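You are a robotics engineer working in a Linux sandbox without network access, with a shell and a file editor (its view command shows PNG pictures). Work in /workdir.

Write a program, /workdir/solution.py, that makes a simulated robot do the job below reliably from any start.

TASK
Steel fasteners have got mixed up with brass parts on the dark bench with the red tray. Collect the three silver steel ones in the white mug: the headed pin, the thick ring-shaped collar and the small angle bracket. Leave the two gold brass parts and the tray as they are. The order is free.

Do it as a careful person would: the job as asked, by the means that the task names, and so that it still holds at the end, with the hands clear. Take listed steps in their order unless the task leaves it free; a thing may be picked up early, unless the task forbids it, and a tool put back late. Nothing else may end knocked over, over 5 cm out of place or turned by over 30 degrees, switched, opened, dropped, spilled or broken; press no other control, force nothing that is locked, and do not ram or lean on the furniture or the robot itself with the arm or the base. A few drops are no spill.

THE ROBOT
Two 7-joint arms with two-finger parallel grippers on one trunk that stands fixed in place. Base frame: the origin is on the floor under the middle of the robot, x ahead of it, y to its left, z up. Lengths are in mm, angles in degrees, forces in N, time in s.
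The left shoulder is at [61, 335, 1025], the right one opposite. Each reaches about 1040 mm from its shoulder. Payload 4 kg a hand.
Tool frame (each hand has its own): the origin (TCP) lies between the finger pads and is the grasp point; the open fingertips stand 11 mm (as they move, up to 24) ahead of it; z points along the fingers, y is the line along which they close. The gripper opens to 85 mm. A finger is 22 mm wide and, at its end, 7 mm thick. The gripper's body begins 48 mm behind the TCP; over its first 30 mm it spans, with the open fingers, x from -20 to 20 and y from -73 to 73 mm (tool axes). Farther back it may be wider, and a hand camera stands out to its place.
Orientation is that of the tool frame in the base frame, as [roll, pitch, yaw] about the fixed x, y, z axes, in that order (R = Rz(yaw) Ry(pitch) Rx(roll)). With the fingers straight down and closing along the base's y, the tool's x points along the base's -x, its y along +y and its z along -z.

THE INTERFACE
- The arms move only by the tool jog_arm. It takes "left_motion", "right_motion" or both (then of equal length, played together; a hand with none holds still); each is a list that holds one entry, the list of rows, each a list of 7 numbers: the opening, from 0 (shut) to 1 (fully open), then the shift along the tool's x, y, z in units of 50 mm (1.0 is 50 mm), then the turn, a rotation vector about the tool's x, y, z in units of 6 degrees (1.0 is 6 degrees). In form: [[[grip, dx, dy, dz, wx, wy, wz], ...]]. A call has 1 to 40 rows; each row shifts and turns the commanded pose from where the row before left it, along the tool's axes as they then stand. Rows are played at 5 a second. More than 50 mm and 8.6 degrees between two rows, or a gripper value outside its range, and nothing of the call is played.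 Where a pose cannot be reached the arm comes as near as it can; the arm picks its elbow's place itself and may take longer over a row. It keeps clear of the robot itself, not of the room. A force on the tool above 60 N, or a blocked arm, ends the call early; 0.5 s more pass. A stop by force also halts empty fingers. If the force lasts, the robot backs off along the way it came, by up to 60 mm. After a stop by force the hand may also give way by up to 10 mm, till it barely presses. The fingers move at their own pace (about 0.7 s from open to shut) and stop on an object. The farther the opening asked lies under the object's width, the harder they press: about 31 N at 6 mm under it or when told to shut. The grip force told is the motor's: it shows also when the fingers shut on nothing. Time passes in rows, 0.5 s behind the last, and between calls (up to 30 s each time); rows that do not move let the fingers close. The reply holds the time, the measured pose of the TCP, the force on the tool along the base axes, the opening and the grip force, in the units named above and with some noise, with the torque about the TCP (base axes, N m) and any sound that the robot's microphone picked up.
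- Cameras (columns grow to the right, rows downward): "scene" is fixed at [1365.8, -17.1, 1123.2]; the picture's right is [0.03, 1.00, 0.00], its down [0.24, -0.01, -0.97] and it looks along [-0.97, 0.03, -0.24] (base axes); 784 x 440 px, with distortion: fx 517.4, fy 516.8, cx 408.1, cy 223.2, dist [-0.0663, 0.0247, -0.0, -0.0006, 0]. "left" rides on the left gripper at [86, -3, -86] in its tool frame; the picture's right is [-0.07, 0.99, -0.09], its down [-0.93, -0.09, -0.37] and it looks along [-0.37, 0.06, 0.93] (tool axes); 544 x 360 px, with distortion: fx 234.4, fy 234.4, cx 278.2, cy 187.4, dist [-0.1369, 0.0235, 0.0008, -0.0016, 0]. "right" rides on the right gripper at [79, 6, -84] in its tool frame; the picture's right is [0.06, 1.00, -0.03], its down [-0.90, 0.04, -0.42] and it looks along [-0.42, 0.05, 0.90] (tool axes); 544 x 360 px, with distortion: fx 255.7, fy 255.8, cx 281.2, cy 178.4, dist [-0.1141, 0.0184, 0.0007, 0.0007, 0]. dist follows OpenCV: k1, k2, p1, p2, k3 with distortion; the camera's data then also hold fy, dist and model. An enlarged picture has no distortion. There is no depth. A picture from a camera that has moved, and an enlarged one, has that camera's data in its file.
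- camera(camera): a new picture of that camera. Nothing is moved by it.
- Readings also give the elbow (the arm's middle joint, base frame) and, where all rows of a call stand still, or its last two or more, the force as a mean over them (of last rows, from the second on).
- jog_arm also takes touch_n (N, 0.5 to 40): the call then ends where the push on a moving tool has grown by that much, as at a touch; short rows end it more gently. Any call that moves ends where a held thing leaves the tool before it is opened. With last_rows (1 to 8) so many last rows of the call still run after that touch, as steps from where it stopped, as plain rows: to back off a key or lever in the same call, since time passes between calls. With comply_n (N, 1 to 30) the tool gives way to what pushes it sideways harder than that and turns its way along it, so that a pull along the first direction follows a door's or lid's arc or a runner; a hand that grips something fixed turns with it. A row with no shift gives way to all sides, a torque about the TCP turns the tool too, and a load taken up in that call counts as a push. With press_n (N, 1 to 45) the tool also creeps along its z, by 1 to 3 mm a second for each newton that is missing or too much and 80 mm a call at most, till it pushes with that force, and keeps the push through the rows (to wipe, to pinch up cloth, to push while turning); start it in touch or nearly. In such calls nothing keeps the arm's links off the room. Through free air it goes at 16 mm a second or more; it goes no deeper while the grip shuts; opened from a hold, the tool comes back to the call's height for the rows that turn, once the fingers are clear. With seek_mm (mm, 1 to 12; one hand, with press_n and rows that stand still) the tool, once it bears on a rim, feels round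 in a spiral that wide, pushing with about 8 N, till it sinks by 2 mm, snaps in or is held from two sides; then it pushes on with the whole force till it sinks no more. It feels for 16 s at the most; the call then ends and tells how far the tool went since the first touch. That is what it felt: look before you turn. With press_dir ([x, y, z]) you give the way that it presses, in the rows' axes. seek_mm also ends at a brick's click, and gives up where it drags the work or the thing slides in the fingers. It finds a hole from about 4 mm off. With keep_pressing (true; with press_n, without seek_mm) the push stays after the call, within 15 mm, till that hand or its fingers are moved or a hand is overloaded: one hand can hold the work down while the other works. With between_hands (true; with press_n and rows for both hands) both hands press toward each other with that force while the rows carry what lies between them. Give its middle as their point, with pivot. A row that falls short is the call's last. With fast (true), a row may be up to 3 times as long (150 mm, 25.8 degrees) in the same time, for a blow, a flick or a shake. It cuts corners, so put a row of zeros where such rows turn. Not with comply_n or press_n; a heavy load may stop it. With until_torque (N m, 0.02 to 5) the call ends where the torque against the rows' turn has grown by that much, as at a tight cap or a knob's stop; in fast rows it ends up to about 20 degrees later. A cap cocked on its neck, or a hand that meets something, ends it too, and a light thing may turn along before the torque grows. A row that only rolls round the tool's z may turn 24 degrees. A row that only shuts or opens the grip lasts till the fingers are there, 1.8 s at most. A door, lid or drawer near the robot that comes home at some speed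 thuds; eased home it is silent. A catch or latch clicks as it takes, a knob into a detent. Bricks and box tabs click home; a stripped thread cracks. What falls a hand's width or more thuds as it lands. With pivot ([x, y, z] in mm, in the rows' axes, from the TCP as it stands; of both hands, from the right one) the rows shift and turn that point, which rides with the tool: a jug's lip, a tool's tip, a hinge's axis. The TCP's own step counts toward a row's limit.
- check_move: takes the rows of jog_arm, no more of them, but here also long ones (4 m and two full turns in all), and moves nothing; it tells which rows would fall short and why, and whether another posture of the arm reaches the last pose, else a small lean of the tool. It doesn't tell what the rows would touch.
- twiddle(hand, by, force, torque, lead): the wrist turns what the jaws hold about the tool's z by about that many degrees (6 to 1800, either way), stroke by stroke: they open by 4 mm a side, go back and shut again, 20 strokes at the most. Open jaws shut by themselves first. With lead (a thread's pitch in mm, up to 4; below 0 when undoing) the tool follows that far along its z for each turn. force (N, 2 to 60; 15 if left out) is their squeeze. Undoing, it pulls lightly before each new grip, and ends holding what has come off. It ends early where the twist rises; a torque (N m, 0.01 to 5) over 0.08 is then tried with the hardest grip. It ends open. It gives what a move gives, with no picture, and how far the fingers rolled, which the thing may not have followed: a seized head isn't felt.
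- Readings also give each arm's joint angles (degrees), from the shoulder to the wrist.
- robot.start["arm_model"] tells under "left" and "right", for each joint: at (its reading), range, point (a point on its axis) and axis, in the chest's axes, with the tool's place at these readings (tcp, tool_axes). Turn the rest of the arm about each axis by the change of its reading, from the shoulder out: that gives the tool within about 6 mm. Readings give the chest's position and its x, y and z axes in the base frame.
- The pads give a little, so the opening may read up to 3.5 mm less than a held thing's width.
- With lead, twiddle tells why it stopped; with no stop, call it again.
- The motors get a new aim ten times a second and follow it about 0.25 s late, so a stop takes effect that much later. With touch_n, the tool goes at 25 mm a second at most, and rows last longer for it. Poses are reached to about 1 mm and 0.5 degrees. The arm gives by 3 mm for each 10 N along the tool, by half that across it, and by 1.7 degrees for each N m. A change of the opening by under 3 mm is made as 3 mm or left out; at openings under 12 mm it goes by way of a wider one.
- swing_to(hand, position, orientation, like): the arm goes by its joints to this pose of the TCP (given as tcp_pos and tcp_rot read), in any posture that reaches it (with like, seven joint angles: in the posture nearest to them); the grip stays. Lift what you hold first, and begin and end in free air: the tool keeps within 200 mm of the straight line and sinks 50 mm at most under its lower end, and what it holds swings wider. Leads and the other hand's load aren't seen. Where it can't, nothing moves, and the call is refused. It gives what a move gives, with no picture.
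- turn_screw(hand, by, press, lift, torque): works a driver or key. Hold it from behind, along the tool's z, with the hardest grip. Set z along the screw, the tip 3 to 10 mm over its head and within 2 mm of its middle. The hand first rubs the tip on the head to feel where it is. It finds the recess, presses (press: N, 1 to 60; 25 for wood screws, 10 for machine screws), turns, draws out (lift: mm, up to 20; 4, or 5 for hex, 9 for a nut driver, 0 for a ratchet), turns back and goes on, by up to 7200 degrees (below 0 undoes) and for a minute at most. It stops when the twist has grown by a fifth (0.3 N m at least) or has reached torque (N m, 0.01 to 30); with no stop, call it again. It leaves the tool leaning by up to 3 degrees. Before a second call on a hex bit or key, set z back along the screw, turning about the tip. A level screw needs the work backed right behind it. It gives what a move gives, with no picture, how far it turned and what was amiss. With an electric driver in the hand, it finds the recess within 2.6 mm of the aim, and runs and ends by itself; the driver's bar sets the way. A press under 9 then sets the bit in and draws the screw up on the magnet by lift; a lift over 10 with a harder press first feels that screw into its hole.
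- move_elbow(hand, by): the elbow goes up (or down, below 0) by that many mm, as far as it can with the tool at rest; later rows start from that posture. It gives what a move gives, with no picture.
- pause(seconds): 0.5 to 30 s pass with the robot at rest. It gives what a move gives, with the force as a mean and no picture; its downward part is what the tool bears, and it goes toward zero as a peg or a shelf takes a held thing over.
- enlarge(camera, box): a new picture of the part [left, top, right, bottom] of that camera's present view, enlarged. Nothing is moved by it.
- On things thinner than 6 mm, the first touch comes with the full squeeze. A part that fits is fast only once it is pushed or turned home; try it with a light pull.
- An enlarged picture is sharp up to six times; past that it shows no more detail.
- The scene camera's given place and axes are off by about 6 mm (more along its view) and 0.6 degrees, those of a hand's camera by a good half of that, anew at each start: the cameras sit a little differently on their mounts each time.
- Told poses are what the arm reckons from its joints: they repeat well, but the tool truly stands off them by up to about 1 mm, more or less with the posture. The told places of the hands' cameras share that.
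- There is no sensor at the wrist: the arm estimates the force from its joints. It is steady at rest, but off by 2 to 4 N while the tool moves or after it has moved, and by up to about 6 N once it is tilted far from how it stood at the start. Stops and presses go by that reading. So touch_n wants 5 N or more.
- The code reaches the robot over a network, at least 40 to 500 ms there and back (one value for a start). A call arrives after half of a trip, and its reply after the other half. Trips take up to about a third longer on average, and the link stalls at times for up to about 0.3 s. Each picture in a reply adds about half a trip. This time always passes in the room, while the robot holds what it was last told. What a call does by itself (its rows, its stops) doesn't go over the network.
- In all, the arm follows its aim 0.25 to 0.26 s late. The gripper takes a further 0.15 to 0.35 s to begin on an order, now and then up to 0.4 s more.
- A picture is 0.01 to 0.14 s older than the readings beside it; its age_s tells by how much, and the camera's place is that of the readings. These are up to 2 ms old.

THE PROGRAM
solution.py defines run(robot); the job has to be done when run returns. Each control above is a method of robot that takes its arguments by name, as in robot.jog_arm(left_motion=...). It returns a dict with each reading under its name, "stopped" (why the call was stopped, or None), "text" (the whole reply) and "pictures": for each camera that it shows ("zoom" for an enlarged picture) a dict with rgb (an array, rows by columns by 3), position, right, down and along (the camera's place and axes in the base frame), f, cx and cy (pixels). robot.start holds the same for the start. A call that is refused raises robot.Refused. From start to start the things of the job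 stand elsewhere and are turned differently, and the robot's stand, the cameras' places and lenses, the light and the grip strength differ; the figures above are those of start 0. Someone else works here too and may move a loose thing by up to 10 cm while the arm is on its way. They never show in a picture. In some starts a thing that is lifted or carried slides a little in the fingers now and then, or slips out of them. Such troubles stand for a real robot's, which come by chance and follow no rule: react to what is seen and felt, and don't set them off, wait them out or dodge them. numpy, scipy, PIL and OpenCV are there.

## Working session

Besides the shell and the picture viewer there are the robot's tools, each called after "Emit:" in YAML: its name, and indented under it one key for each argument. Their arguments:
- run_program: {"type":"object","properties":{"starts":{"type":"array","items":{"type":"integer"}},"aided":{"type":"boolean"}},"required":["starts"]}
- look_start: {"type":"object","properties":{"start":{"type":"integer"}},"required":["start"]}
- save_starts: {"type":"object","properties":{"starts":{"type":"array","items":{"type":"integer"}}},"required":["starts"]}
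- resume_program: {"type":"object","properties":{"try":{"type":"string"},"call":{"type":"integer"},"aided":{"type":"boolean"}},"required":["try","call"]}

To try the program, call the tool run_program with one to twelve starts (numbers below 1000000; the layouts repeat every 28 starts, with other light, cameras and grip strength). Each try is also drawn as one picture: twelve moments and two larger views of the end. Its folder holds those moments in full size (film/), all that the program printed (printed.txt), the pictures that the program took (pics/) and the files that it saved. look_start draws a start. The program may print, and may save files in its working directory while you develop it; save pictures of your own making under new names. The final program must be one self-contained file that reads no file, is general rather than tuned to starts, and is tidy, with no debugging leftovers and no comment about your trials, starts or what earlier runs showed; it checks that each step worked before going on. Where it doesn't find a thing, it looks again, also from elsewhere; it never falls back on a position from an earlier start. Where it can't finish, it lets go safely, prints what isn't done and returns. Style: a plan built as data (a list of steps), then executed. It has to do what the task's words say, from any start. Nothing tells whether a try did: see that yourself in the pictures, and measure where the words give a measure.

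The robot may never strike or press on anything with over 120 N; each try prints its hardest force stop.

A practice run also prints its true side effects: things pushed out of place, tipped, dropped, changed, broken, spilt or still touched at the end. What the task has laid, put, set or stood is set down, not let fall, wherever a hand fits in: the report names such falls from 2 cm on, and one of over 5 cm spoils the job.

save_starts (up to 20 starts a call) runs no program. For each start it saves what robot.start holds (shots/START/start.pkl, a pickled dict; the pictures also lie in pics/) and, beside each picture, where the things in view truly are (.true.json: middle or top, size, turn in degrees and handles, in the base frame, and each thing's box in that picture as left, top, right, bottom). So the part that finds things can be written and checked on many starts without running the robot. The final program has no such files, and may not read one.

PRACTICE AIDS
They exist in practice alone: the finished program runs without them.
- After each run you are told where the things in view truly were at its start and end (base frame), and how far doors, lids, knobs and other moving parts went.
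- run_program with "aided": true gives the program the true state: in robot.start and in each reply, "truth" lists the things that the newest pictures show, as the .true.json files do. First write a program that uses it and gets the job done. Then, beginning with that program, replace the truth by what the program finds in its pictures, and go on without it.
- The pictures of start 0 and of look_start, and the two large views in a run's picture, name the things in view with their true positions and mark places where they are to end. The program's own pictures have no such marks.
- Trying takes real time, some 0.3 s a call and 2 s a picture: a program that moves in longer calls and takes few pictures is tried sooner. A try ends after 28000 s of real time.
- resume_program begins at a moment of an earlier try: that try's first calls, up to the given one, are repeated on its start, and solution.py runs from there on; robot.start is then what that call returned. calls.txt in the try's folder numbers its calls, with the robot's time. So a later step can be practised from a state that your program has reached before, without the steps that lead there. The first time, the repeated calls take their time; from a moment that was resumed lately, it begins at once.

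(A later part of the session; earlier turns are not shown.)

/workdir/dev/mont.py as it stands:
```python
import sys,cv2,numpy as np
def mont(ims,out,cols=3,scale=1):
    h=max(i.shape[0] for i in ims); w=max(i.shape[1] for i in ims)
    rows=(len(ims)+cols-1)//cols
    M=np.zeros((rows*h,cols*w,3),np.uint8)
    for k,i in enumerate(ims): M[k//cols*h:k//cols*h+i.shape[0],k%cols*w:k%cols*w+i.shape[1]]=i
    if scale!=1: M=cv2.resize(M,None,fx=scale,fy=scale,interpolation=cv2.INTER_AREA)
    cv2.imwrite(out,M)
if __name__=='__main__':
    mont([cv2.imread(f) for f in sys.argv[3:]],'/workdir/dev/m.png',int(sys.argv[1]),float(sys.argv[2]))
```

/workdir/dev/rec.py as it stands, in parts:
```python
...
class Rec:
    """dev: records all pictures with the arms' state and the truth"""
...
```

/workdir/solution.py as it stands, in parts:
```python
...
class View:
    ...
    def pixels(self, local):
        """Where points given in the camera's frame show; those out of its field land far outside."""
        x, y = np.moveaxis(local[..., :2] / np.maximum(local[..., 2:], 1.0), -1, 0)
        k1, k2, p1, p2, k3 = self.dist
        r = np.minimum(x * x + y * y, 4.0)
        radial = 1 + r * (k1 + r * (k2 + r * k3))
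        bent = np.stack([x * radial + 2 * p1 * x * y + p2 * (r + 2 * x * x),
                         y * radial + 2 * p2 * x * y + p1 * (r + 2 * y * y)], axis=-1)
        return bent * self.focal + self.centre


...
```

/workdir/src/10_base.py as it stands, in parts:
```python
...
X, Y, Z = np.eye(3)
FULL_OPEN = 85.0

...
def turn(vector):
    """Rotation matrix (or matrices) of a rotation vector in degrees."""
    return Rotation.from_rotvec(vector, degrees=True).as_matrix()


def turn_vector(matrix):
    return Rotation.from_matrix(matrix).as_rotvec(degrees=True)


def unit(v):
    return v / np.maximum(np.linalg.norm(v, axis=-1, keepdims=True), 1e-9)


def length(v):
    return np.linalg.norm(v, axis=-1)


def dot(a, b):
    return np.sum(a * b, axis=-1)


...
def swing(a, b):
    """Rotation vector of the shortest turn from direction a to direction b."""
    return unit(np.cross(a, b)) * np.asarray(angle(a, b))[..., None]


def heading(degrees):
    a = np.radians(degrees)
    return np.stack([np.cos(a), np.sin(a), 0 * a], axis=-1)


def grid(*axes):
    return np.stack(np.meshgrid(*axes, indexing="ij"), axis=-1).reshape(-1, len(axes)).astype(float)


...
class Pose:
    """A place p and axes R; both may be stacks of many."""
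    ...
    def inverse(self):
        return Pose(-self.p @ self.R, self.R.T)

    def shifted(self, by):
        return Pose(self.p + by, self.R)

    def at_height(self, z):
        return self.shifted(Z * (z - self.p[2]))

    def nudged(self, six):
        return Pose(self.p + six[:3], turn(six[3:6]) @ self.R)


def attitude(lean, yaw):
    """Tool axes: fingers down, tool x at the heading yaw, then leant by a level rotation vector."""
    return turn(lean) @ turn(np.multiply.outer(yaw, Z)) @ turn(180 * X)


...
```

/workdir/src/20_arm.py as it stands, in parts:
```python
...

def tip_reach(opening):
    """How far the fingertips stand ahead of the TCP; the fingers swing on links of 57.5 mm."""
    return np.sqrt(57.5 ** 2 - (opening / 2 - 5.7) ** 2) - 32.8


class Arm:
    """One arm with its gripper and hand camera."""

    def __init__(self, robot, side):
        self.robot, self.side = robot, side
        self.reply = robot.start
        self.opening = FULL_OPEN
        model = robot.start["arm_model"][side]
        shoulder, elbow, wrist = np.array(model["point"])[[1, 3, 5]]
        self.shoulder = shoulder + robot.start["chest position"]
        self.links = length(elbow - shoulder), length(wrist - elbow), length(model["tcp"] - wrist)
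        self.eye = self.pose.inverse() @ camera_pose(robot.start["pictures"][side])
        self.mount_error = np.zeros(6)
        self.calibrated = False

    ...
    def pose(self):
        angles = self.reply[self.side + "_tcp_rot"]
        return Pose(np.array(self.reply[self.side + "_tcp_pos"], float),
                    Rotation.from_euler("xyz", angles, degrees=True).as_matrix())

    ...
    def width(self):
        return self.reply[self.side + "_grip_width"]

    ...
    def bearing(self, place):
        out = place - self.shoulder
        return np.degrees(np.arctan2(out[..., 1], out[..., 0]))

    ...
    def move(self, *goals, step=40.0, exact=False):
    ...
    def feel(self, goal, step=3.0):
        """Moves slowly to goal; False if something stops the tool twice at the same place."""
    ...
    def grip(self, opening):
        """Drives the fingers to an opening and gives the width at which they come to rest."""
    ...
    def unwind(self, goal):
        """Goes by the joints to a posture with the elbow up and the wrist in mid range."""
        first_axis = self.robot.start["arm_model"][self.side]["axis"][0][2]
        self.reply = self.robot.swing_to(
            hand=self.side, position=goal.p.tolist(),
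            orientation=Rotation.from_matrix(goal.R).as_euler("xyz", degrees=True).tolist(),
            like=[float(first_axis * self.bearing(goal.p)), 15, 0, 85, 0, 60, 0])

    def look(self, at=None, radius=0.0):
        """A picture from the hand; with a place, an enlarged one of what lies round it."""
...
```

View /workdir/dev/m.png

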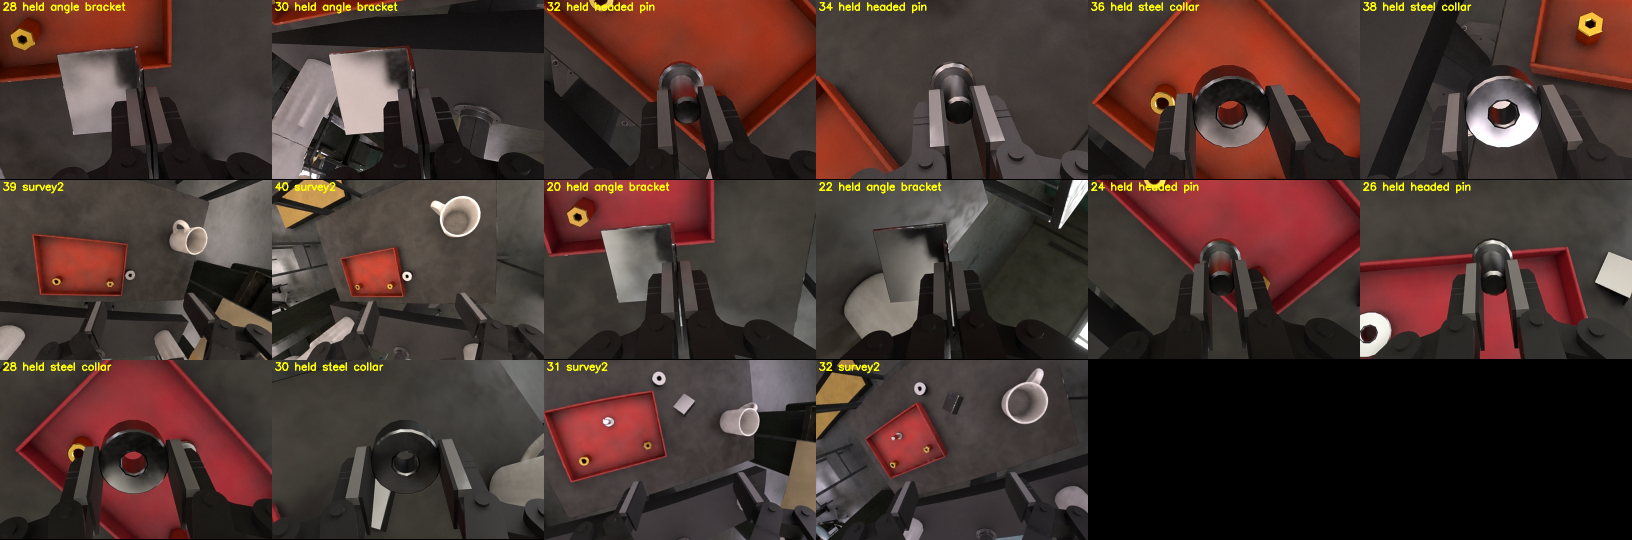

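```bash
cd /workdir && cat > dev/sliptest.py <<'EOF'

def run(robot):
    robot=Rec(robot)
    arms={s:Arm(robot,s) for s in('left','right')}
    a=arms['right']; b=arms['left']
    b.unwind(Pose(np.array([330,430,1200.]),attitude(0*X,0)))
    a.unwind(Pose(np.array([380,60,1050.]),attitude(-15*Y,0))); a.look()
    for rep in range(3):
      for n in ['angle bracket','headed pin','steel collar']:
        T=robot.T(); c=np.array(T[n]['centre']); yaw=T[n]['yaw']
        if T[n]['tilt'] not in(0,180): print(n,'tilted'); continue
        if n=='angle bracket':
            R=attitude(0*X,yaw%180); tip=c+19*heading(yaw+90)-6*Z; w=2
        else: R=attitude(-15*heading(a.bearing(c)+90),a.bearing(c)); tip=c+[0,0,-3 if n=='steel collar' else -2]; w=36 if n=='steel collar' else 14
        g=Pose(tip-R[:,2]*tip_reach(w),R); a.opening=w+22
        a.move(a.pose.at_height(900),g.at_height(900),g.shifted(30*Z),exact=True)
        a.feel(g,5); a.grip(0)
        rel=lambda: a.pose.inverse()(np.array(robot.T()[n]['centre']))
        print(n,a.reply['time_s'],a.width,a.reply['right_grip_force'],rel(),end=' ')
        try:
            a.move(g.shifted(110*Z),step=12); print(rel(),end=' ')
            a.move(g.shifted([0,-40 if n[0]=='s' else 40,110]),g.shifted(110*Z),step=12); print(rel(),robot.T()[n]['tilt'])
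            a.move(g.shifted(15*Z),step=20); a.feel(g)
        except Trouble as e: print(e,a.reply['time_s'],a.pose.p-g.p,a.width)
        a.grip(w+22)
EOF
cat src/10_base.py src/15_view.py src/20_arm.py dev/rec.py dev/sliptest.py > solution.py
```

```text
(no output)
```

Emit:
run_program:
  starts: [12,8]
  aided: true

```text
start 12: the program ran to its end; ended at 224 s after 91 calls; force stops 0; side effects: none; picture: runs/009_start12/film.png
truly, at the start (base frame, mm): steel collar middle [432.0, 239.0, 772.0], turned -85.0 degrees; lathe mug top [477.0, -171.0, 766.0], turned -157.0 degrees; headed pin middle [379.0, 154.0, 783.0], turned -85.0 degrees; angle bracket middle [446.0, 79.0, 775.0], turned -85.0 degrees; mug middle [460.0, -178.0, 807.0], turned -157.0 degrees; brass bush middle [357.0, 232.0, 775.0], turned -85.0 degrees; red press tray middle [409.0, 156.0, 774.0], turned -85.0 degrees; hexagon spacer middle [372.0, 68.0, 778.0], turned -85.0 degrees
truly, at the end (base frame, mm): steel collar middle [433.0, 239.0, 772.0], turned -78.0 degrees; lathe mug top [477.0, -171.0, 766.0], turned -157.0 degrees; headed pin middle [377.0, 156.0, 783.0], turned -78.0 degrees; angle bracket middle [448.0, 82.0, 775.0], turned -85.0 degrees; brass bush middle [357.0, 232.0, 775.0], turned -85.0 degrees; red press tray middle [409.0, 156.0, 774.0], turned -85.0 degrees; hexagon spacer middle [372.0, 68.0, 778.0], turned -85.0 degrees; piercing punch middle [805.0, 351.0, 879.0], turned 38.0 degrees; piercing punch middle [791.0, 88.0, 879.0], turned -89.0 degrees; mug middle [460.0, -178.0, 807.0], turned -157.0 degrees; piercing punch middle [819.0, 272.0, 879.0], turned -73.0 degrees; piercing punch middle [842.0, 208.0, 879.0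], turned -82.0 degrees
angle bracket 33.7 1.9 24.2 [  0.6 -20.   18.1] the right arm stopped in row 12 (right hand): the held thing left the tool; the commanded pose is now the measured one 36.4 [ 0.4  0.6 85.6] 0.0
headed pin 49.9 13.9 29.2 [ 0.4 -0.6 21.9] [ 0.7 -0.3 21.5] [ 0.3 -0.5 21.4] 0
steel collar 75.6 35.5 29.7 [ 1.1 -0.5 20.3] [ 1.1 -0.6 19.8] [ 0.5 -0.6 20.2] 0
angle bracket 102.5 1.9 23.8 [  1.6 -19.3  18.9] [  1.3 -20.1  18.4] [  1.4 -19.8  18.3] 0
headed pin 128.6 13.7 29.8 [-0.3 -0.1 23.2] the right arm stopped in row 10 (right hand): the held thing left the tool; the commanded pose is now the measured one 131.0 [-0.1 -0.6 68.9] 0.0
steel collar 140.7 35.5 29.9 [ 1.8 -0.4 20.8] SOUND 143.8 heard: thud
the right arm stopped in row 14 (right hand): the held thing left the tool; the commanded pose is now the measured one 143.8 [  0.3   0.1 103. ] 0.0
angle bracket 157.5 1.9 23.3 [ -0.6 -19.7  18.3] [  0.  -19.1  18. ] [ -0.5 -19.   17.8] 0
headed pin 183.9 13.7 29.1 [ 1.6 -0.5 22.9] [ 0.6 -0.3 22.3] [ 1.2 -0.4 23.1] 0
steel collar 209.3 34.8 29.6 [ 0.5 -0.4 20.4] [ 0.5 -0.8 20. ] [-0.  -0.1 20. ] 0

start 8: the program ran to its end; ended at 235 s after 95 calls; force stops 0; side effects: none; picture: runs/009_start8/film.png
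truly, at the start (base frame, mm): steel collar middle [332.0, 144.0, 759.0], turned -90.0 degrees; lathe mug top [318.0, -206.0, 753.0], turned -28.0 degrees; headed pin middle [272.0, 64.0, 770.0], turned -90.0 degrees; angle bracket middle [332.0, -16.0, 762.0], turned -90.0 degrees; mug middle [334.0, -215.0, 793.0], turned -28.0 degrees; red press tray middle [302.0, 64.0, 761.0], turned -90.0 degrees; brass bush middle [257.0, 144.0, 762.0], turned -90.0 degrees; hexagon spacer middle [258.0, -21.0, 765.0], turned -90.0 degrees; piercing punch middle [759.0, 158.0, 865.0], turned -62.0 degrees; piercing punch middle [759.0, 55.0, 865.0], turned -104.0 degrees
truly, at the end (base frame, mm): steel collar middle [333.0, 145.0, 759.0], turned -81.0 degrees; lathe mug top [318.0, -206.0, 753.0], turned -28.0 degrees; headed pin middle [273.0, 67.0, 770.0], turned -103.0 degrees; angle bracket middle [320.0, 45.0, 762.0], turned -88.0 degrees; brass bush middle [257.0, 144.0, 762.0], turned -90.0 degrees; red press tray middle [302.0, 64.0, 761.0], turned -90.0 degrees; hexagon spacer middle [258.0, -21.0, 765.0], turned -90.0 degrees; mug middle [334.0, -215.0, 793.0], turned -28.0 degrees; piercing punch middle [759.0, 158.0, 865.0], turned -62.0 degrees
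angle bracket 31.1 0.0 24.7 [ 60.9 -33.6  17.9] [ 60.5 -32.6 129.2] [ 61.8 -32.8 128.4] 0
headed pin 54.8 14.1 29.8 [ 0.1  0.  23.3] [ 0.2 -0.  24. ] [ 0.1 -0.2 24.1] 0
steel collar 81.1 35.8 29.8 [ 1.4  0.2 20.6] [ 1.1  0.  22.3] [ 0.6  0.1 21.5] 0
angle bracket 107.6 1.9 23.9 [ -0.2 -19.2  18.8] the right arm stopped in row 9 (right hand): the held thing left the tool; the commanded pose is now the measured one 109.7 [ 0.5  0.7 57.3] 0.0
headed pin 123.1 14.1 29.7 [ 0.4  0.2 23.1] the right arm stopped in row 11 (right hand): the held thing left the tool; the commanded pose is now the measured one 125.8 [-0.2  0.6 79.5] 0.0
steel collar 139.2 35.8 29.6 [ 1.4  0.1 20.6] [ 1.4 -0.5 20.4] [ 1.1  0.2 20.6] 0
angle bracket 165.8 1.9 24.0 [  0.1 -19.4  19.1] [ -0.4 -18.8  19.1] [  0.2 -18.7  23.9] 0
TOUCH [339.2  45.3 786.1] [339.   45.7 780.5] stopped in row 6 (right hand): the force on the tool changed by as much as was asked; the  [-0.7, -0.6, 0.9]
TOUCH [339.3  45.6 786.1] [339.   45.7 780.5] stopped in row 2 (right hand): the force on the tool changed by as much as was asked; the  [-0.6, -0.9, 1.2]
headed pin 192.3 13.4 29.2 [ 0.5  0.  23. ] [-0.2  0.2 26.1] [-0.   0.6 25.2] 0
TOUCH [268.6  61.5 796.4] [269.   60.4 791.8] stopped in row 5 (right hand): the force on the tool changed by as much as was asked; the  [-0.4, -1.3, 1.2]
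TOUCH [269.4  60.8 796.4] [269.   60.4 791.8] stopped in row 2 (right hand): the force on the tool changed by as much as was asked; the  [-0.6, -1.0, 1.1]
steel collar 220.6 35.8 30.0 [ 1.5  0.1 19.9] [ 0.8  0.4 20. ] [ 1.1  0.3 20.5] 0
```

```bash
cd /workdir && cat > src/12_shapes.py <<'EOF'

# ---------------------------------------------------------------- shapes

def line_samples(a, b, spacing):
    count = max(int(length(b - a) / spacing), 1)
    return a + np.outer((np.arange(count) + 0.5) / count, b - a), np.tile(unit(b - a), (count, 1))


def circle_samples(radius, z, spacing):
    round_about = np.linspace(0, 360, max(int(2 * np.pi * radius / spacing), 6), endpoint=False)
    return radius * heading(round_about) + z * Z, heading(round_about + 90)


def joined(samples):
    return tuple(np.concatenate(column) for column in zip(*samples))


def slab(starts, rays, low, high):
    """The stretch of each ray that lies between two planes."""
    rays = np.where(abs(rays) < 1e-9, 1e-9, rays)
    a, b = (low + 0.1 - starts) / rays, (high - 0.1 - starts) / rays
    return np.minimum(a, b), np.maximum(a, b)


class Box:
    def __init__(self, a, b):
        self.low, self.high = np.minimum(a, b).astype(float), np.maximum(a, b).astype(float)
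        self.corners = grid(*zip(self.low, self.high))

    def creases(self, spacing):
        return [line_samples(a, b, spacing) for a, b in product(self.corners, repeat=2)
                if np.count_nonzero(b - a) == 1 and (b - a).sum() > spacing]

    def contours(self, eye, spacing):
        return []

    def crossing(self, starts, rays):
        enter, leave = slab(starts, rays, self.low, self.high)
        return enter.max(axis=-1), leave.min(axis=-1)


class Drum:
    """An upright cylinder, perhaps with a bore."""

    def __init__(self, radius, low, high, bore=0.0):
        self.radius, self.low, self.high, self.bore = radius, low, high, bore
        self.corners = joined(circle_samples(radius, z, radius / 4) for z in (low, high))[0]

    def creases(self, spacing):
        return [circle_samples(r, z, spacing) for r in (self.radius, self.bore) for z in (self.low, self.high) if r]

    def contours(self, eye, spacing):
        if length(eye[:2]) < 1.5 * self.radius:
            return []
        aside = np.array([1, -1]) * np.arccos(self.radius / length(eye[:2]))
        feet = self.radius * heading(np.degrees(np.arctan2(eye[1], eye[0]) + aside))
        return [line_samples(foot + self.low * Z, foot + self.high * Z, spacing) for foot in feet]

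    def crossing(self, starts, rays):
        enter, leave = slab(starts[..., 2], rays[..., 2], self.low, self.high)
        starts, rays = starts[..., :2], rays[..., :2]
        speed = dot(rays, rays) + 1e-12
        middle = -dot(starts, rays) / speed
        half = np.sqrt(np.maximum(middle ** 2 - (dot(starts, starts) - (self.radius - 0.1) ** 2) / speed, 0))
        return np.maximum(enter, middle - half), np.minimum(leave, middle + half)


class Shape:
    """A thing made of boxes and drums. downs: its directions that can point down when it lies at rest."""

    def __init__(self, solids, downs=(-Z,), spacing=1.5):
        self.solids, self.spacing = solids, spacing
        self.downs = unit(np.array(downs, float))
        self.creases = joined(edge for solid in solids for edge in solid.creases(spacing))
        self.corners = np.concatenate([solid.corners for solid in solids])
        self.round = all(isinstance(solid, Drum) for solid in solids)

    def hit(self, starts, rays, near=0.0, far=np.inf):
        hits = False
        for solid in self.solids:
            enter, leave = solid.crossing(starts, rays)
            hits = hits | (np.minimum(leave, far) > np.maximum(enter, near))
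        return hits

    def edges(self, eye):
        """Points and directions of the edges that show from a place, all in the shape's frame."""
        contours = [edge for solid in self.solids for edge in solid.contours(eye, self.spacing)]
        points, tangents = joined([self.creases] + contours)
        seen = ~self.hit(points, unit(eye - points))
        return points[seen], tangents[seen]

    def contrast(self, step):
        """How much a step in colour across an edge looks like an edge of this thing."""
        return length(step)

    def rests(self):
        """Poses at rest on a level plane through the origin, one list for each face."""
        for down in self.downs:
            base = turn(swing(down, -Z))
            yaws = [0] if self.round and abs(down[2]) > 0.99 else range(0, 360, 9)
            yield [Pose(Z * (self.corners @ down).max(), turn(yaw * Z) @ base) for yaw in yaws]


class Tray(Shape):
    """The tray is known by its red outline; the edges run so that their normals point into it."""
    SIZE, WALL = np.array([260.0, 180.0, 30.0]), 4.0

    def __init__(self):
        x, y, z = self.SIZE * [0.5, 0.5, 1]
        self.block = Shape([Box((-x, -y, 0), (x, y, z))], spacing=6)
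        walls = [Box((s * x, -y, 0), (s * (x - self.WALL), y, z)) for s in (1, -1)]
        walls += [Box((-x, s * y, 0), (x, s * (y - self.WALL), z)) for s in (1, -1)]
        super().__init__(walls + [Box((-x, -y, 0), (x, y, self.WALL))], spacing=6)

    def edges(self, eye):
        points, tangents = self.block.creases
        rays = unit(points - eye)
        across = np.cross(rays, tangents)
        ahead, behind = (self.block.hit(points + s * across, rays, near=-np.inf) for s in (1, -1))
        return points[ahead != behind], (tangents * np.where(ahead, 1, -1)[:, None])[ahead != behind]

    def contrast(self, step):
        return step[..., 0] - step[..., 1]


class Mug(Shape):
    """The mug is known by its bright rounded lip; the edges' normals point into the lip."""
    RADIUS, HEIGHT, WALL, FLOOR = 39.0, 95.0, 4.0, 7.0

    def __init__(self):
        super().__init__([Drum(self.RADIUS, 0, self.HEIGHT)], spacing=2)

    def edges(self, eye):
        lip = self.WALL / 2
        points, tangents = circle_samples(self.RADIUS - lip, self.HEIGHT - lip, self.spacing)
        rays = unit(points - eye)
        outward = dot(rays, np.cross(tangents, Z))
        tangents = -tangents * np.sign(outward)[:, None]
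        points = points - lip * unit(np.cross(rays, tangents))
        return points[abs(outward) > 0.03], tangents[abs(outward) > 0.03]

    def contrast(self, step):
        return step.sum(axis=-1) / np.sqrt(3)


def tip_reach(opening):
    """How far the fingertips stand ahead of the TCP; the fingers swing on links of 57.5 mm."""
    return np.sqrt(57.5 ** 2 - (opening / 2 - 7.5) ** 2) - 32.8


def gripper(opening):
    """The gripper in the tool frame: pads, finger backs, knuckles, links and body."""
    inner, tip = opening / 2, tip_reach(opening)
    solids = [Drum(47, -260, -95), Box((-38, -38, -95), (38, 38, -64)), Box((-70, -25, -115), (0, 25, -65))]
    for s in (1, -1):
        solids += [Box((-11, s * inner, tip), (11, s * (inner + 7.5), tip - 38)),
                   Box((-7.5, s * inner, tip - 3), (7.5, s * (inner + 13.7), tip - 38)),
                   Box((-14, s * inner, tip - 38), (14, s * (inner + 20), tip - 43)),
                   Box((-15, s * inner, tip - 43), (15, s * (inner + 33), tip - 56)),
                   Box((-20, s * inner, tip - 56), (20, s * min(inner + 50, 75), -48)),
                   Box((-20, 0, -48), (20, s * 73, -95))]
    return Shape(solids, spacing=4)


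TRAY, MUG = Tray(), Mug()
STEEL = {
    "bracket": Shape([Box((-26, -20, -12), (26, 20, -10)), Box((-26, 18, -12), (26, 20, 12))],
                     downs=[-Z, Y, X, -X, (0, -22, 38)]),
    "pin": Shape([Drum(12.5, -20, -14), Drum(7, -14, 20)], downs=[-Z, (34, 0, 6)]),
    "collar": Shape([Drum(18, -9, 9, bore=7)], downs=[-Z, X]),
}
BRASS = {"bush": Shape([Drum(12, -12, 12, bore=6)]), "spacer": Shape([Drum(10.7, -15, 15, bore=5)])}
SHAPES = {**STEEL, **BRASS, "tray": TRAY, "mug": MUG}

EOF
cat > src/15_view.py <<'EOF'

# ---------------------------------------------------------------- pictures

def camera_pose(picture):
    axes = np.column_stack([picture["right"], picture["down"], picture["along"]])
    return Pose(np.array(picture["position"], float), Rotation.from_matrix(axes).as_matrix())


class View:
    """A picture with its camera. screens: (shape, pose) of things that may hide others in it."""

    def __init__(self, picture, mount_error=(0,) * 6, screens=()):
        self.rgb = np.asarray(picture["rgb"], np.float32)
        self.size = np.array(self.rgb.shape[1::-1])
        self.focal = np.array([picture["f"], picture.get("fy", picture["f"])])
        self.centre = np.array([picture["cx"], picture["cy"]]) - HALF_PIXEL
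        self.dist = np.array(picture.get("dist", np.zeros(5)), float)
        self.soft = cv2.GaussianBlur(self.rgb, (0, 0), 0.8)
        self.told = camera_pose(picture)
        self.screens = list(screens)
        self.correct(mount_error)

    def correct(self, mount_error):
        self.pose = self.told @ Pose(np.zeros(3)).nudged(np.array(mount_error, float))

    def pixels(self, local):
        """Where points given in the camera's frame show; those out of its field land far outside."""
        x, y = np.moveaxis(local[..., :2] / np.maximum(local[..., 2:], 1.0), -1, 0)
        k1, k2, p1, p2, k3 = self.dist
        r = np.minimum(x * x + y * y, 4.0)
        radial = 1 + r * (k1 + r * (k2 + r * k3))
        bent = np.stack([x * radial + 2 * p1 * x * y + p2 * (r + 2 * x * x),
                         y * radial + 2 * p2 * x * y + p1 * (r + 2 * y * y)], axis=-1)
        return bent * self.focal + self.centre

    def project(self, points):
        return self.pixels((points - self.pose.p) @ self.pose.R)

    def shows(self, points, screens=()):
        at = self.project(points)
        shown = np.all((at > 2) & (at < self.size - 3), axis=-1)
        for shape, pose in self.screens + list(screens):
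            shown &= ~shape.hit(pose.inverse()(points), (self.pose.p - points) @ pose.R, near=0.015, far=1)
        return shown

    def colours(self, at):
        where = [at[..., 1], at[..., 0]]
        return np.stack([map_coordinates(self.soft[..., c], where, order=1, mode="nearest") for c in range(3)], -1)

    def top_view(self, middle, half, cell):
        """The picture laid onto the level plane round middle: places, their colours, and which are seen."""
        steps = np.arange(-half, half + cell / 2, cell)
        places = middle + grid(steps, steps, [0]).reshape(len(steps), len(steps), 3)
        return places, self.colours(self.project(places)), self.shows(places)


# ---------------------------------------------------------------- fitting shapes to pictures

@dataclass
class Match:
    """Edge points of a shape, with where a picture shows an edge beside each."""
    view: View
    points: np.ndarray
    normals: np.ndarray
    found: np.ndarray
    scale: np.ndarray
    extent: np.ndarray
    clearness: np.ndarray

    def gaps(self, pose, size=1.0):
        return dot(self.view.project(pose(self.points * size)) - self.found, self.normals) / self.scale

    def errors(self, pose, slack, size=1.0):
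        gaps = self.gaps(pose, size) / slack
        return np.sign(gaps) * np.sqrt(np.log1p(gaps ** 2) * self.clearness * self.extent / 4)


def match_edges(view, shape, pose, reach, screens=()):
    """Seeks the best edge in the picture within reach mm across each edge point of a shape."""
    points, tangents = shape.edges(pose.inverse()(view.pose.p))
    seen = view.shows(pose(points), screens)
    points, tangents = points[seen], tangents[seen]
    at = view.project(pose(points))
    along = view.project(pose(points + tangents)) - at
    scale = view.focal[0] / ((pose(points) - view.pose.p) @ view.pose.R[:, 2])
    extent = shape.spacing * np.minimum(length(along) / scale, 1)
    along = unit(along)
    normals = along[:, ::-1] * [-1, 1]
    reach = np.maximum(reach * scale, 2.0)[:, None]
    steps = np.arange(-int(reach.max(initial=2)) - 2, int(reach.max(initial=2)) + 3)
    rungs = at[:, None] + steps[:, None] * normals[:, None]
    strips = np.stack([view.colours(rungs + s * along[:, None]) for s in (-1.5, 0, 1.5)])
    strength = shape.contrast(np.gradient(strips.mean(axis=0), axis=1)) - length(strips[2] - strips[0]) / 3
    before, here, after = strength[:, :-2], strength[:, 1:-1], strength[:, 2:]
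    offsets = steps[1:-1] + (after - before) / np.maximum(2 * (2 * here - before - after), 1e-6)
    peaks = np.maximum(here, 0) * ((here >= before) & (here > after) & (abs(offsets) <= reach))
    best = np.arange(len(at)), np.argmax(np.sqrt(peaks) * np.exp(-0.7 * (steps[1:-1] / reach) ** 2), axis=1)
    found = at + np.where(peaks[best] > 0, offsets[best], 0)[:, None] * normals
    return Match(view, points, normals, found, scale, extent, peaks[best] ** 2 / (peaks[best] ** 2 + 4.0 ** 2))


@dataclass
class Fit:
    """A fitted pose, with the mm of its edges that each picture should show and does show."""
    pose: Pose
    due: np.ndarray
    shown: np.ndarray

    @property
    def share(self):
        return self.shown / np.maximum(self.due, 40)

    @property
    def score(self):
        return float(np.mean(self.shown - 0.3 * self.due))


def fit(views, shape, prior, give, reaches=(3, 2, 1.2), screens=()):
    """Fits a shape's edges to pictures. give: how far the pose may well be off, in mm and degrees."""
    give, change = np.array(give, float), np.zeros(6)
    for reach in reaches:
        matches = [match_edges(view, shape, prior.nudged(change * give), reach, screens) for view in views]

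        def errors(change):
            pose = prior.nudged(change * give)
            return np.concatenate([change] + [match.errors(pose, reach / 3) for match in matches])

        change = least_squares(errors, change, method="lm", max_nfev=40, xtol=1e-3, ftol=1e-3).x
    pose = prior.nudged(change * give)
    matches = [match_edges(view, shape, pose, 1.2, screens) for view in views]
    return Fit(pose, np.array([match.extent.sum() for match in matches]),
               np.array([np.sum(m.extent * m.clearness * np.exp(-(m.gaps(pose) / 1.2) ** 2)) for m in matches]))


def fit_mount(views, tray):
    """The error of a hand camera's mount and the tray's pose, from views of the tray from many sides."""
    give = np.array([3, 3, 3, 0.35, 0.35, 0.35, 30, 30, 30, 0.05, 0.05, 10, 0.02, 0.02, 0.03])
    change = np.zeros(len(give))

    def unpack(change):
        mount, move, growth = np.split(change * give, [6, 12])
        for view in views:
            view.correct(mount)
        return mount, tray.nudged(move), 1 + growth

    def errors(change):
        _, pose, size = unpack(change)
        return np.concatenate([change] + [0.5 * match.errors(pose, reach / 4, size) for match in matches])

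    for reach in (25, 12, 7, 5):
        matches = [match_edges(view, TRAY, unpack(change)[1], reach) for view in views]
        change = least_squares(errors, change, method="lm", max_nfev=300).x
    mount, pose, size = unpack(change)
    return mount, pose, size, np.array([np.median(abs(match.gaps(pose, size))) for match in matches])


# ---------------------------------------------------------------- finding things

def is_red(rgb):
    return (rgb[..., 0] > 45) & (rgb[..., 0] > 1.6 * rgb[..., 1:].max(axis=-1))


def spot_tray(views):
    """The tray's rough pose: where a red rectangle of its size explains the pictures best, at any bench height."""
    cell, best, pose = 8.0, 0.0, None
    steps = np.arange(-21, 22) * cell
    around = grid(steps, steps, [0]).reshape(len(steps), len(steps), 3)
    stencils = {yaw: np.all(abs(around @ turn(yaw * Z)) <= TRAY.SIZE / 2, axis=-1) for yaw in range(0, 180, 6)}
    for z in range(620, 960, 12):
        votes = 0.0
        for view in views:
            places, colours, seen = view.top_view(np.array([640.0, 0, z]), 560, cell)
            votes = votes + seen * np.where(is_red(colours), 1.0, -0.7)
        for yaw, stencil in stencils.items():
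            fringe = cv2.dilate(stencil.astype(np.uint8), np.ones((5, 5), np.uint8)) & ~stencil
            score = cv2.filter2D(votes, -1, (stencil * 1.0 - fringe) / stencil.sum())
            if score.max() > best:
                best = score.max()
                pose = Pose(places.reshape(-1, 3)[score.argmax()] - 24 * Z, turn(yaw * Z))
    print("TRAY", best)  # DEV
    return pose if best > 0.8 else None


def spot_mugs(views, middle, half):
    """Poses, the likeliest first, at which the pictures show a bright ring like the mug's rim."""
    cell, votes = 3.0, 0.0
    ring = heading(np.arange(0, 360, 18))[:, :2] / cell
    for view in views:
        places, colours, seen = view.top_view(middle + MUG.HEIGHT * Z, half, cell)
        white = np.log(colours.min(axis=-1) + 20)
        rim, beyond, whole = (
            np.sort([np.roll(image, shift, (0, 1)) for shift in np.rint(radius * ring).astype(int)], axis=0)
            for image, radius in ((cv2.dilate(white, None), MUG.RADIUS - 3), (white, MUG.RADIUS + 9), (seen, MUG.RADIUS)))
        votes = votes + cv2.dilate(whole[3] * np.maximum(rim[4] - beyond[8], -0.2), np.ones((5, 5), np.uint8))
    votes, places = cv2.GaussianBlur(votes, (0, 0), 1.5).ravel(), places.reshape(-1, 3)
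    for _ in range(3):
        if votes.max() > 0.2:
            place = places[votes.argmax()]
            print("MUG?", place, votes.max())  # DEV
            yield Pose(place - MUG.HEIGHT * Z)
            votes[length(places - place) < 50] = 0


def edge_field(colours, seen):
    """For each cell, how clearly an edge runs through it and which way (as the doubled angle)."""
    soft = cv2.GaussianBlur(colours, (0, 0), 0.8)
    dx, dy = np.gradient(soft, axis=0), np.gradient(soft, axis=1)
    weight = cv2.erode(seen.astype(np.uint8), None, iterations=2) / (dot(dx, dx) + dot(dy, dy) + 7.0 ** 2)
    return (np.stack([dot(dy, dy) - dot(dx, dx), -2 * dot(dx, dy)], axis=-1) * weight[..., None]).astype(np.float32)


def spot_part(view, shape, ground, half):
    """(score, pose) of the likeliest ways in which a shape lies within half mm of a place on the ground."""
    cell, span = 1.25, 36
    middle, eye = ground + 15 * Z, view.pose.p
    places, colours, seen = view.top_view(middle, (span + int(half / cell)) * cell, cell)
    field_seen = edge_field(colours, seen)
    found = []
    for rests in shape.rests():
        tried = []
        for rest in rests:
            pose = rest.shifted(ground)
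            points, tangents = shape.edges(pose.inverse()(eye))
            rays = pose(np.stack([points, points + shape.spacing * tangents])) - eye
            start, end = (eye - middle + rays * (middle[2] - eye[2]) / rays[..., 2:])[..., :2]
            (dx, dy), extent = (end - start).T, length(end - start) + 1e-6
            stencil = np.zeros((2 * span + 1, 2 * span + 1, 2), np.float32)
            cells = np.clip(np.rint(start / cell).astype(int) + span, 0, 2 * span)
            np.add.at(stencil, tuple(cells.T), np.stack([dx * dx - dy * dy, 2 * dx * dy], axis=-1) / extent[:, None])
            crowding = cv2.GaussianBlur(length(stencil), (0, 0), 1.2) * 3 / cell
            stencil /= np.maximum(crowding, 1)[..., None]
            score = cv2.matchTemplate(field_seen, stencil, cv2.TM_CCORR) - 0.3 * length(stencil).sum()
            row, column = np.unravel_index(score.argmax(), score.shape)
            tried.append((float(score.max()), pose.shifted(places[row + span, column + span] - middle)))
        found += [one for i, one in enumerate(tried) if one[0] >= max(tried[i - 1][0], tried[(i + 1) % len(tried)][0])]
    return sorted(found, key=lambda one: -one[0])


def gold_share(view, shape, pose):
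    """How much of a thing, its red reflections left out, is golden."""
    outline = cv2.convexHull(np.rint(view.project(pose(shape.corners))).astype(np.int32))
    colours = view.soft[cv2.fillConvexPoly(np.zeros(view.rgb.shape[:2], np.uint8), outline, 1) > 0]
    red, green, blue = colours[(colours[:, 1] > 0.55 * colours[:, 0]) & (colours[:, 1] > 45)].T
    return np.count_nonzero(blue < 0.62 * green) / (len(red) + 5)

EOF
sed -i 's/^FULL_OPEN = 85.0/FULL_OPEN = 85.0\nHALF_PIXEL = 0.5/' src/10_base.py
python3 - <<'EOF'
s=open('/workdir/src/20_arm.py').read()
i=s.index('def tip_reach'); j=s.index('class Arm')
s=s[:i]+s[j:]
open('/workdir/src/20_arm.py','w').write(s)
EOF
cat > dev/off.py <<'EOF'
import glob,pickle,time,json,sys,os
os.chdir('/workdir'); sys.path.insert(0,'dev')
src=''.join(open(f).read() for f in sorted(glob.glob('src/*.py')))
if os.environ.get('Q'): src=''.join(l for l in src.splitlines(True) if '# DEV' not in l)
open('dev/_all.py','w').write(src)
import _all
from _all import *
from mont import mont
np.set_printoptions(precision=2, suppress=True, linewidth=170)
NAMES={'bracket':'angle bracket','pin':'headed pin','collar':'steel collar','bush':'brass bush','spacer':'hexagon spacer','tray':'red press tray','mug':'lathe mug'}
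def load(d): return pickle.load(open(f'runs/{d}/log_all.pkl','rb'))
def tool(st,s): return Pose(np.array(st[s+'_tcp_pos']),Rotation.from_euler('xyz',st[s+'_tcp_rot'],degrees=True).as_matrix())
def view(e,m=(0,)*6):
    s=e['cam']; return View(e['pic'],m,[(gripper(e['state'][s+'_grip_width']),tool(e['state'],s))] if s!='scene' else [])
def startviews(st): return [view(dict(cam=c,pic=p,state=st)) for c,p in st['pictures'].items()]
def true(truth,n):
    for t in truth:
        if t['name']==NAMES[n]:
            p=np.array(t.get('centre',t.get('top')))-Z*{'tray':15,'mug':7}.get(n,0)
            return Pose(p,turn(t['yaw']*Z))
def draw(v,items,txt='',scr=()):
    im=v.rgb[...,::-1].astype(np.uint8).copy()
    for sh,p in items:
        pts=p(sh.edges(p.inverse()(v.pose.p))[0]); pts=pts[v.shows(pts,scr)]
        for u in v.project(pts): cv2.circle(im,tuple(np.rint(u*16).astype(int)),14,(0,255,0),-1,cv2.LINE_AA,4)
    cv2.putText(im,txt,(5,20),0,.65,(0,255,255),2)
    return im
RUNS=['007_start3','007_start8','008_start6','008_start10','008_start11','008_start12','008_start14']
EOF
cat > dev/t1.py <<'EOF'
from off import *
for i in range(16):
    st=pickle.load(open(f'shots/{i}/start.pkl','rb')); V=startviews(st)
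    tr=json.load(open(f'shots/{i}/pics/000_scene.true.json'))['things']
    pin=true(tr,'pin'); t=Pose(pin(np.array([0,30,-24.])),pin.R)
    t0=time.time(); p=spot_tray(V); t1=time.time()
    ms=list(spot_mugs(V[1:],p.p,540))
    print(i,p.p-t.p,(turn_vector(p.R@t.R.T)[2]+90)%180-90,[np.round(m.p-true(tr,'mug').p) for m in ms],'%.1f %.1f'%(t1-t0,time.time()-t1))
EOF
cat > dev/t2.py <<'EOF'
from off import *
M={}
for hp in (0,0.5):
 _all.HALF_PIXEL=hp
 for d in RUNS:
    L=load(d); V=[view(e) for e in L if e['tag']=='cal']; tr=[e for e in L if e['tag']=='cal'][0]['truth']
    t=true(tr,'tray'); t0=time.time()
    m,p,size,res=fit_mount(V,t.nudged(np.array([8,-8,10,0,0,3.]))); M[d]=(m,p)
    print(d,'mount',m,'tray',p.p-t.p,'size',size*TRAY.SIZE,'res %.2f'%res.max(),'%.1f'%(time.time()-t0))
    if hp:
      for n in ['mug','bracket','pin','collar']:
        E=[e for e in L if e['tag'] in(n,NAMES[n]) and e['zoom']]
        if not E: continue
        t=true(E[0]['truth'],n); V=[view(e,m) for e in E]
        f=fit(V,SHAPES[n],t,[5,5,5,.1,.1,5]); 
        print('    ',n,f.pose.p-t.p,f.share,[fit([v],SHAPES[n],t,[5,5,.1,.1,.1,5]).pose.p[:2]-t.p[:2] for v in V])
pickle.dump({d:(m,p.p,p.R) for d,(m,p) in M.items()},open('dev/mounts.pkl','wb'))
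EOF
Q=1 python3 dev/t1.py | sed 's/array//g'; python3 dev/t2.py | sed 's/array//g'
```

```text
0 [  4. -41.  -7.] 84.0 [([10., -3., -7.]), ([-62.,   9.,  -7.]), ([ 100., -462.,   -7.])] 3.2 0.6
1 [-1.  3. -2.] 0.0 [([ 6., -1., -2.]), ([204., 428.,  -2.]), ([204., 485.,  -2.])] 2.9 0.5
2 [-1.89 -9.39 10.  ] -1.0 [([ 1., -2., 10.]), ([289., 415.,  10.]), ([ 235., -221.,   10.])] 2.8 0.5
3 [-8.02  6.05  9.  ] -2.0 [([-8., 11.,  9.]), ([-50., -64.,   9.]), ([ -56., -790.,    9.])] 2.8 0.5
4 [-2.   -5.52 16.  ] -1.0 [([-10.,  -3.,  16.]), ([122., 468.,  16.]), ([122., 393.,  16.])] 2.8 0.5
5 [ 1.04  0.43 11.  ] 2.9999999999999716 [([ 4.,  0., 11.]), ([ 526., -258.,   11.]), ([265., 519.,  11.])] 2.8 0.5
6 [ 0.02  2.95 -3.  ] -2.0 [([ 366., -132.,   -3.]), ([273., -27.,  -3.]), ([ 3.,  0., -3.])] 2.9 0.5
7 [-6.89  1.61 25.  ] -1.0 [([-16.,  13.,  25.]), ([ 71., -83.,  25.]), ([80., 31., 25.])] 2.8 0.5
8 [2. 0. 6.] 0.0 [([1., 3., 6.]), ([337., -78.,   6.]), ([328., 429.,   6.])] 2.7 0.5
9 [3.07 7.09 9.  ] -2.0 [([-2.,  7.,  9.]), ([ 52., 418.,   9.]), ([ 37., 586.,   9.])] 2.8 0.5
10 [ 6.22  0.34 10.  ] -1.0 [([-4., 10., 10.]), ([179.,  -2.,  10.]), ([ 44., 556.,  10.])] 2.8 0.5
11 [ 4.02 -5.05  7.  ] -2.0 [([ 5., 12.,  7.]), ([374., 480.,   7.]), ([395., -81.,   7.])] 2.8 0.5
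12 [-0.89 -4.61  5.  ] 1.0 [([162., 518.,   5.]), ([-6.,  2.,  5.]), ([198.,  86.,   5.])] 2.8 0.5
13 [4.98 2.95 5.  ] 2.0 [([ 0., -5.,  5.]), ([-54., -50.,   5.]), ([-48.,  10.,   5.])] 2.8 0.5
14 [ 94.98 -48.95 -91.  ] 88.00000000000003 [([  32., -263.,  -91.]), ([  8.,   7., -91.]), ([ 182., -503.,  -91.])] 2.9 0.5
15 [-0.93 -0.91  7.  ] -2.0 [([-2.,  3.,  7.]), ([250., 456.,   7.]), ([208., 633.,   7.])] 2.9 0.5Traceback (most recent call last):
  File "/workdir/dev/t2.py", line 4, in <module>
    _all.HALF_PIXEL=hp
    ^^^^
NameError: name '_all' is not defined. Did you mean: 'all'?
```

```bash
cd /workdir && sed -i 's/^from off import \*/from off import *\nimport _all/' dev/t2.py && python3 dev/t2.py | sed 's/array//g'; cat > dev/t3.py <<'EOF'
from off import *
ims=[]
for i in (0,14,6):
    st=pickle.load(open(f'shots/{i}/start.pkl','rb')); V=startviews(st)
    for v in V:
        P,c,s=v.top_view(np.array([640.,0,775]),560,3)
        im=c[...,::-1].astype(np.uint8).copy(); im[is_red(c)]=(0,255,0); im[~s]//=3; im[~s,0]=120; ims.append(im)
mont(ims,'dev/m.png',9,0.45)
EOF
python3 dev/t3.py
```

```text
007_start3 mount [-4.03 -6.94 -3.63 -0.21  0.08 -0.26] tray [-0.38  0.21  0.62] size [257.22 177.98  29.19] res 0.25 0.3
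007_start8 mount [-0.8   0.23 -1.13 -0.23 -0.03 -0.05] tray [-0.05  0.72  0.06] size [259.34 179.67  29.39] res 0.39 0.3
008_start6 mount [ 0.68 -3.1  -2.19 -0.28  0.16  0.12] tray [-0.19 -0.11  0.2 ] size [258.43 178.8   29.48] res 0.27 0.3
008_start10 mount [-2.83 -1.35  1.01  0.14  0.05 -0.49] tray [-0.8  -0.74  1.91] size [263.41 182.25  29.01] res 0.54 0.3
008_start11 mount [-0.32  0.43 -2.48 -0.37  0.07 -0.01] tray [-0.1  -1.06  1.28] size [257.16 178.07  29.05] res 0.30 0.3
008_start12 mount [-0.24  2.38  1.32 -0.22 -0.07  0.13] tray [ 0.83 -0.1   1.07] size [263.06 182.28  29.43] res 0.33 0.3
008_start14 mount [ 0.39 -0.36 -0.08  0.07 -0.43 -0.14] tray [ 0.19 -0.49  0.71] size [262.02 181.44  29.09] res 0.31 0.3
007_start3 mount [-4.16 -7.06 -3.59 -0.13 -0.   -0.27] tray [-0.39  0.21  0.62] size [257.24 177.98  29.23] res 0.24 0.3
     mug [-0.62  0.05  1.72] [0.95 0.96] [([-0.72, -0.29]), ([-0.64,  0.76])]
     bracket [0.27 0.2  0.05] [0.64 0.63] [([ 0.24, -0.4 ]), ([0.36, 0.48])]
     pin [ 4.43 -0.36 -5.49] [0.76 0.73] [([-0.78,  0.62]), ([-0.94,  0.45])]
007_start8 mount [-0.94  0.09 -1.04 -0.14 -0.11 -0.06] tray [-0.05  0.71 -0.  ] size [259.3  179.67  29.49] res 0.36 0.3
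     mug [ 0.33 -0.03  2.61] [0.88 0.86] [([-0.03,  0.34]), ([0.33, 1.61])]
     bracket [ 0.68  0.85 -1.32] [0.82 0.86] [([0.59, 0.66]), ([0.73, 1.06])]
     pin [ 0.27 -0.57  0.69] [0.63 0.72] [([ 0.38, -0.95]), ([ 0.18, -0.11])]
     collar [-0.05  0.59 -2.38] [0.64 0.69] [([-0.1 , -0.15]), ([-0.1 , -0.12])]
008_start6 mount [ 0.51 -3.23 -2.14 -0.19  0.09  0.12] tray [-0.19 -0.11  0.17] size [258.43 178.8   29.56] res 0.27 0.3
     mug [0.25 0.66 2.03] [0.86 0.86] [([-0.15,  0.43]), ([0.5, 1.6])]
     pin [ 0.08 -0.37 -1.5 ] [0.72 0.74] [([ 0.37, -2.09]), ([-0.13, -0.63])]
008_start10 mount [-3.01 -1.56  1.04  0.22 -0.03 -0.5 ] tray [-0.79 -0.74  1.9 ] size [263.42 182.29  29.06] res 0.52 0.3
     mug [-0.63  0.56  4.68] [0.52 0.5 ] [([-0.33, -1.72]), ([2.11, 0.58])]
     bracket [-0.45 -0.13  0.44] [0.87 0.88] [([-0.87, -0.3 ]), ([-0.31,  0.02])]
     pin [-0.39 -0.84 -2.22] [0.72 0.81] [([-0.31, -1.32]), ([ 0.18, -0.56])]
     collar [-1.58 -0.73  0.26] [0.7  0.77] [([-1.74, -0.94]), ([-1.51, -0.61])]
008_start11 mount [-0.5   0.25 -2.43 -0.28 -0.02 -0.03] tray [-0.09 -1.06  1.23] size [257.17 178.08  29.15] res 0.28 0.3
     mug [ 0.17 -0.8   2.31] [0.96 0.98] [([-0.02, -1.48]), ([ 0.01, -0.25])]
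     pin [-0.18 -1.13 -2.12] [0.73 0.75] [([ 0.03, -2.92]), ([ 1.23, -0.18])]
008_start12 mount [-0.41  2.23  1.36 -0.14 -0.15  0.13] tray [ 0.83 -0.1   1.08] size [263.09 182.3   29.45] res 0.33 0.3
     mug [ 0.13 -0.83  4.89] [0.54 0.54] [([-2.25,  0.2 ]), ([-1.59,  1.31])]
     bracket [ 1.18 -0.01  0.55] [0.91 0.94] [([ 0.99, -0.12]), ([1.25, 0.08])]
     pin [ 1.31 -0.51 -1.98] [0.74 0.75] [([ 0.7, -1.8]), ([ 1.79, -0.82])]
     collar [ 0.97 -0.84 -0.18] [0.73 0.79] [([ 0.87, -0.95]), ([ 0.97, -0.88])]
008_start14 mount [ 0.2  -0.53 -0.05  0.17 -0.53 -0.15] tray [ 0.19 -0.5   0.75] size [262.11 181.49  29.06] res 0.32 0.3
     mug [0.56 0.15 3.55] [0.65 0.63] [([-0.67,  0.9 ]), ([-0.11,  1.96])]
     bracket [ 0.08 -0.42 -0.4 ] [0.9  0.91] [([-0.01, -0.41]), ([ 0.12, -0.36])]
     pin [ 1.2  -0.67 -7.15] [0.78 0.77] [([ 0.64, -0.25]), ([ 1.1 , -0.15])]
     collar [ 1.72 -1.52 -2.6 ] [0.76 0.74] [([0.68, 0.5 ]), ([0.41, 0.71])]
```

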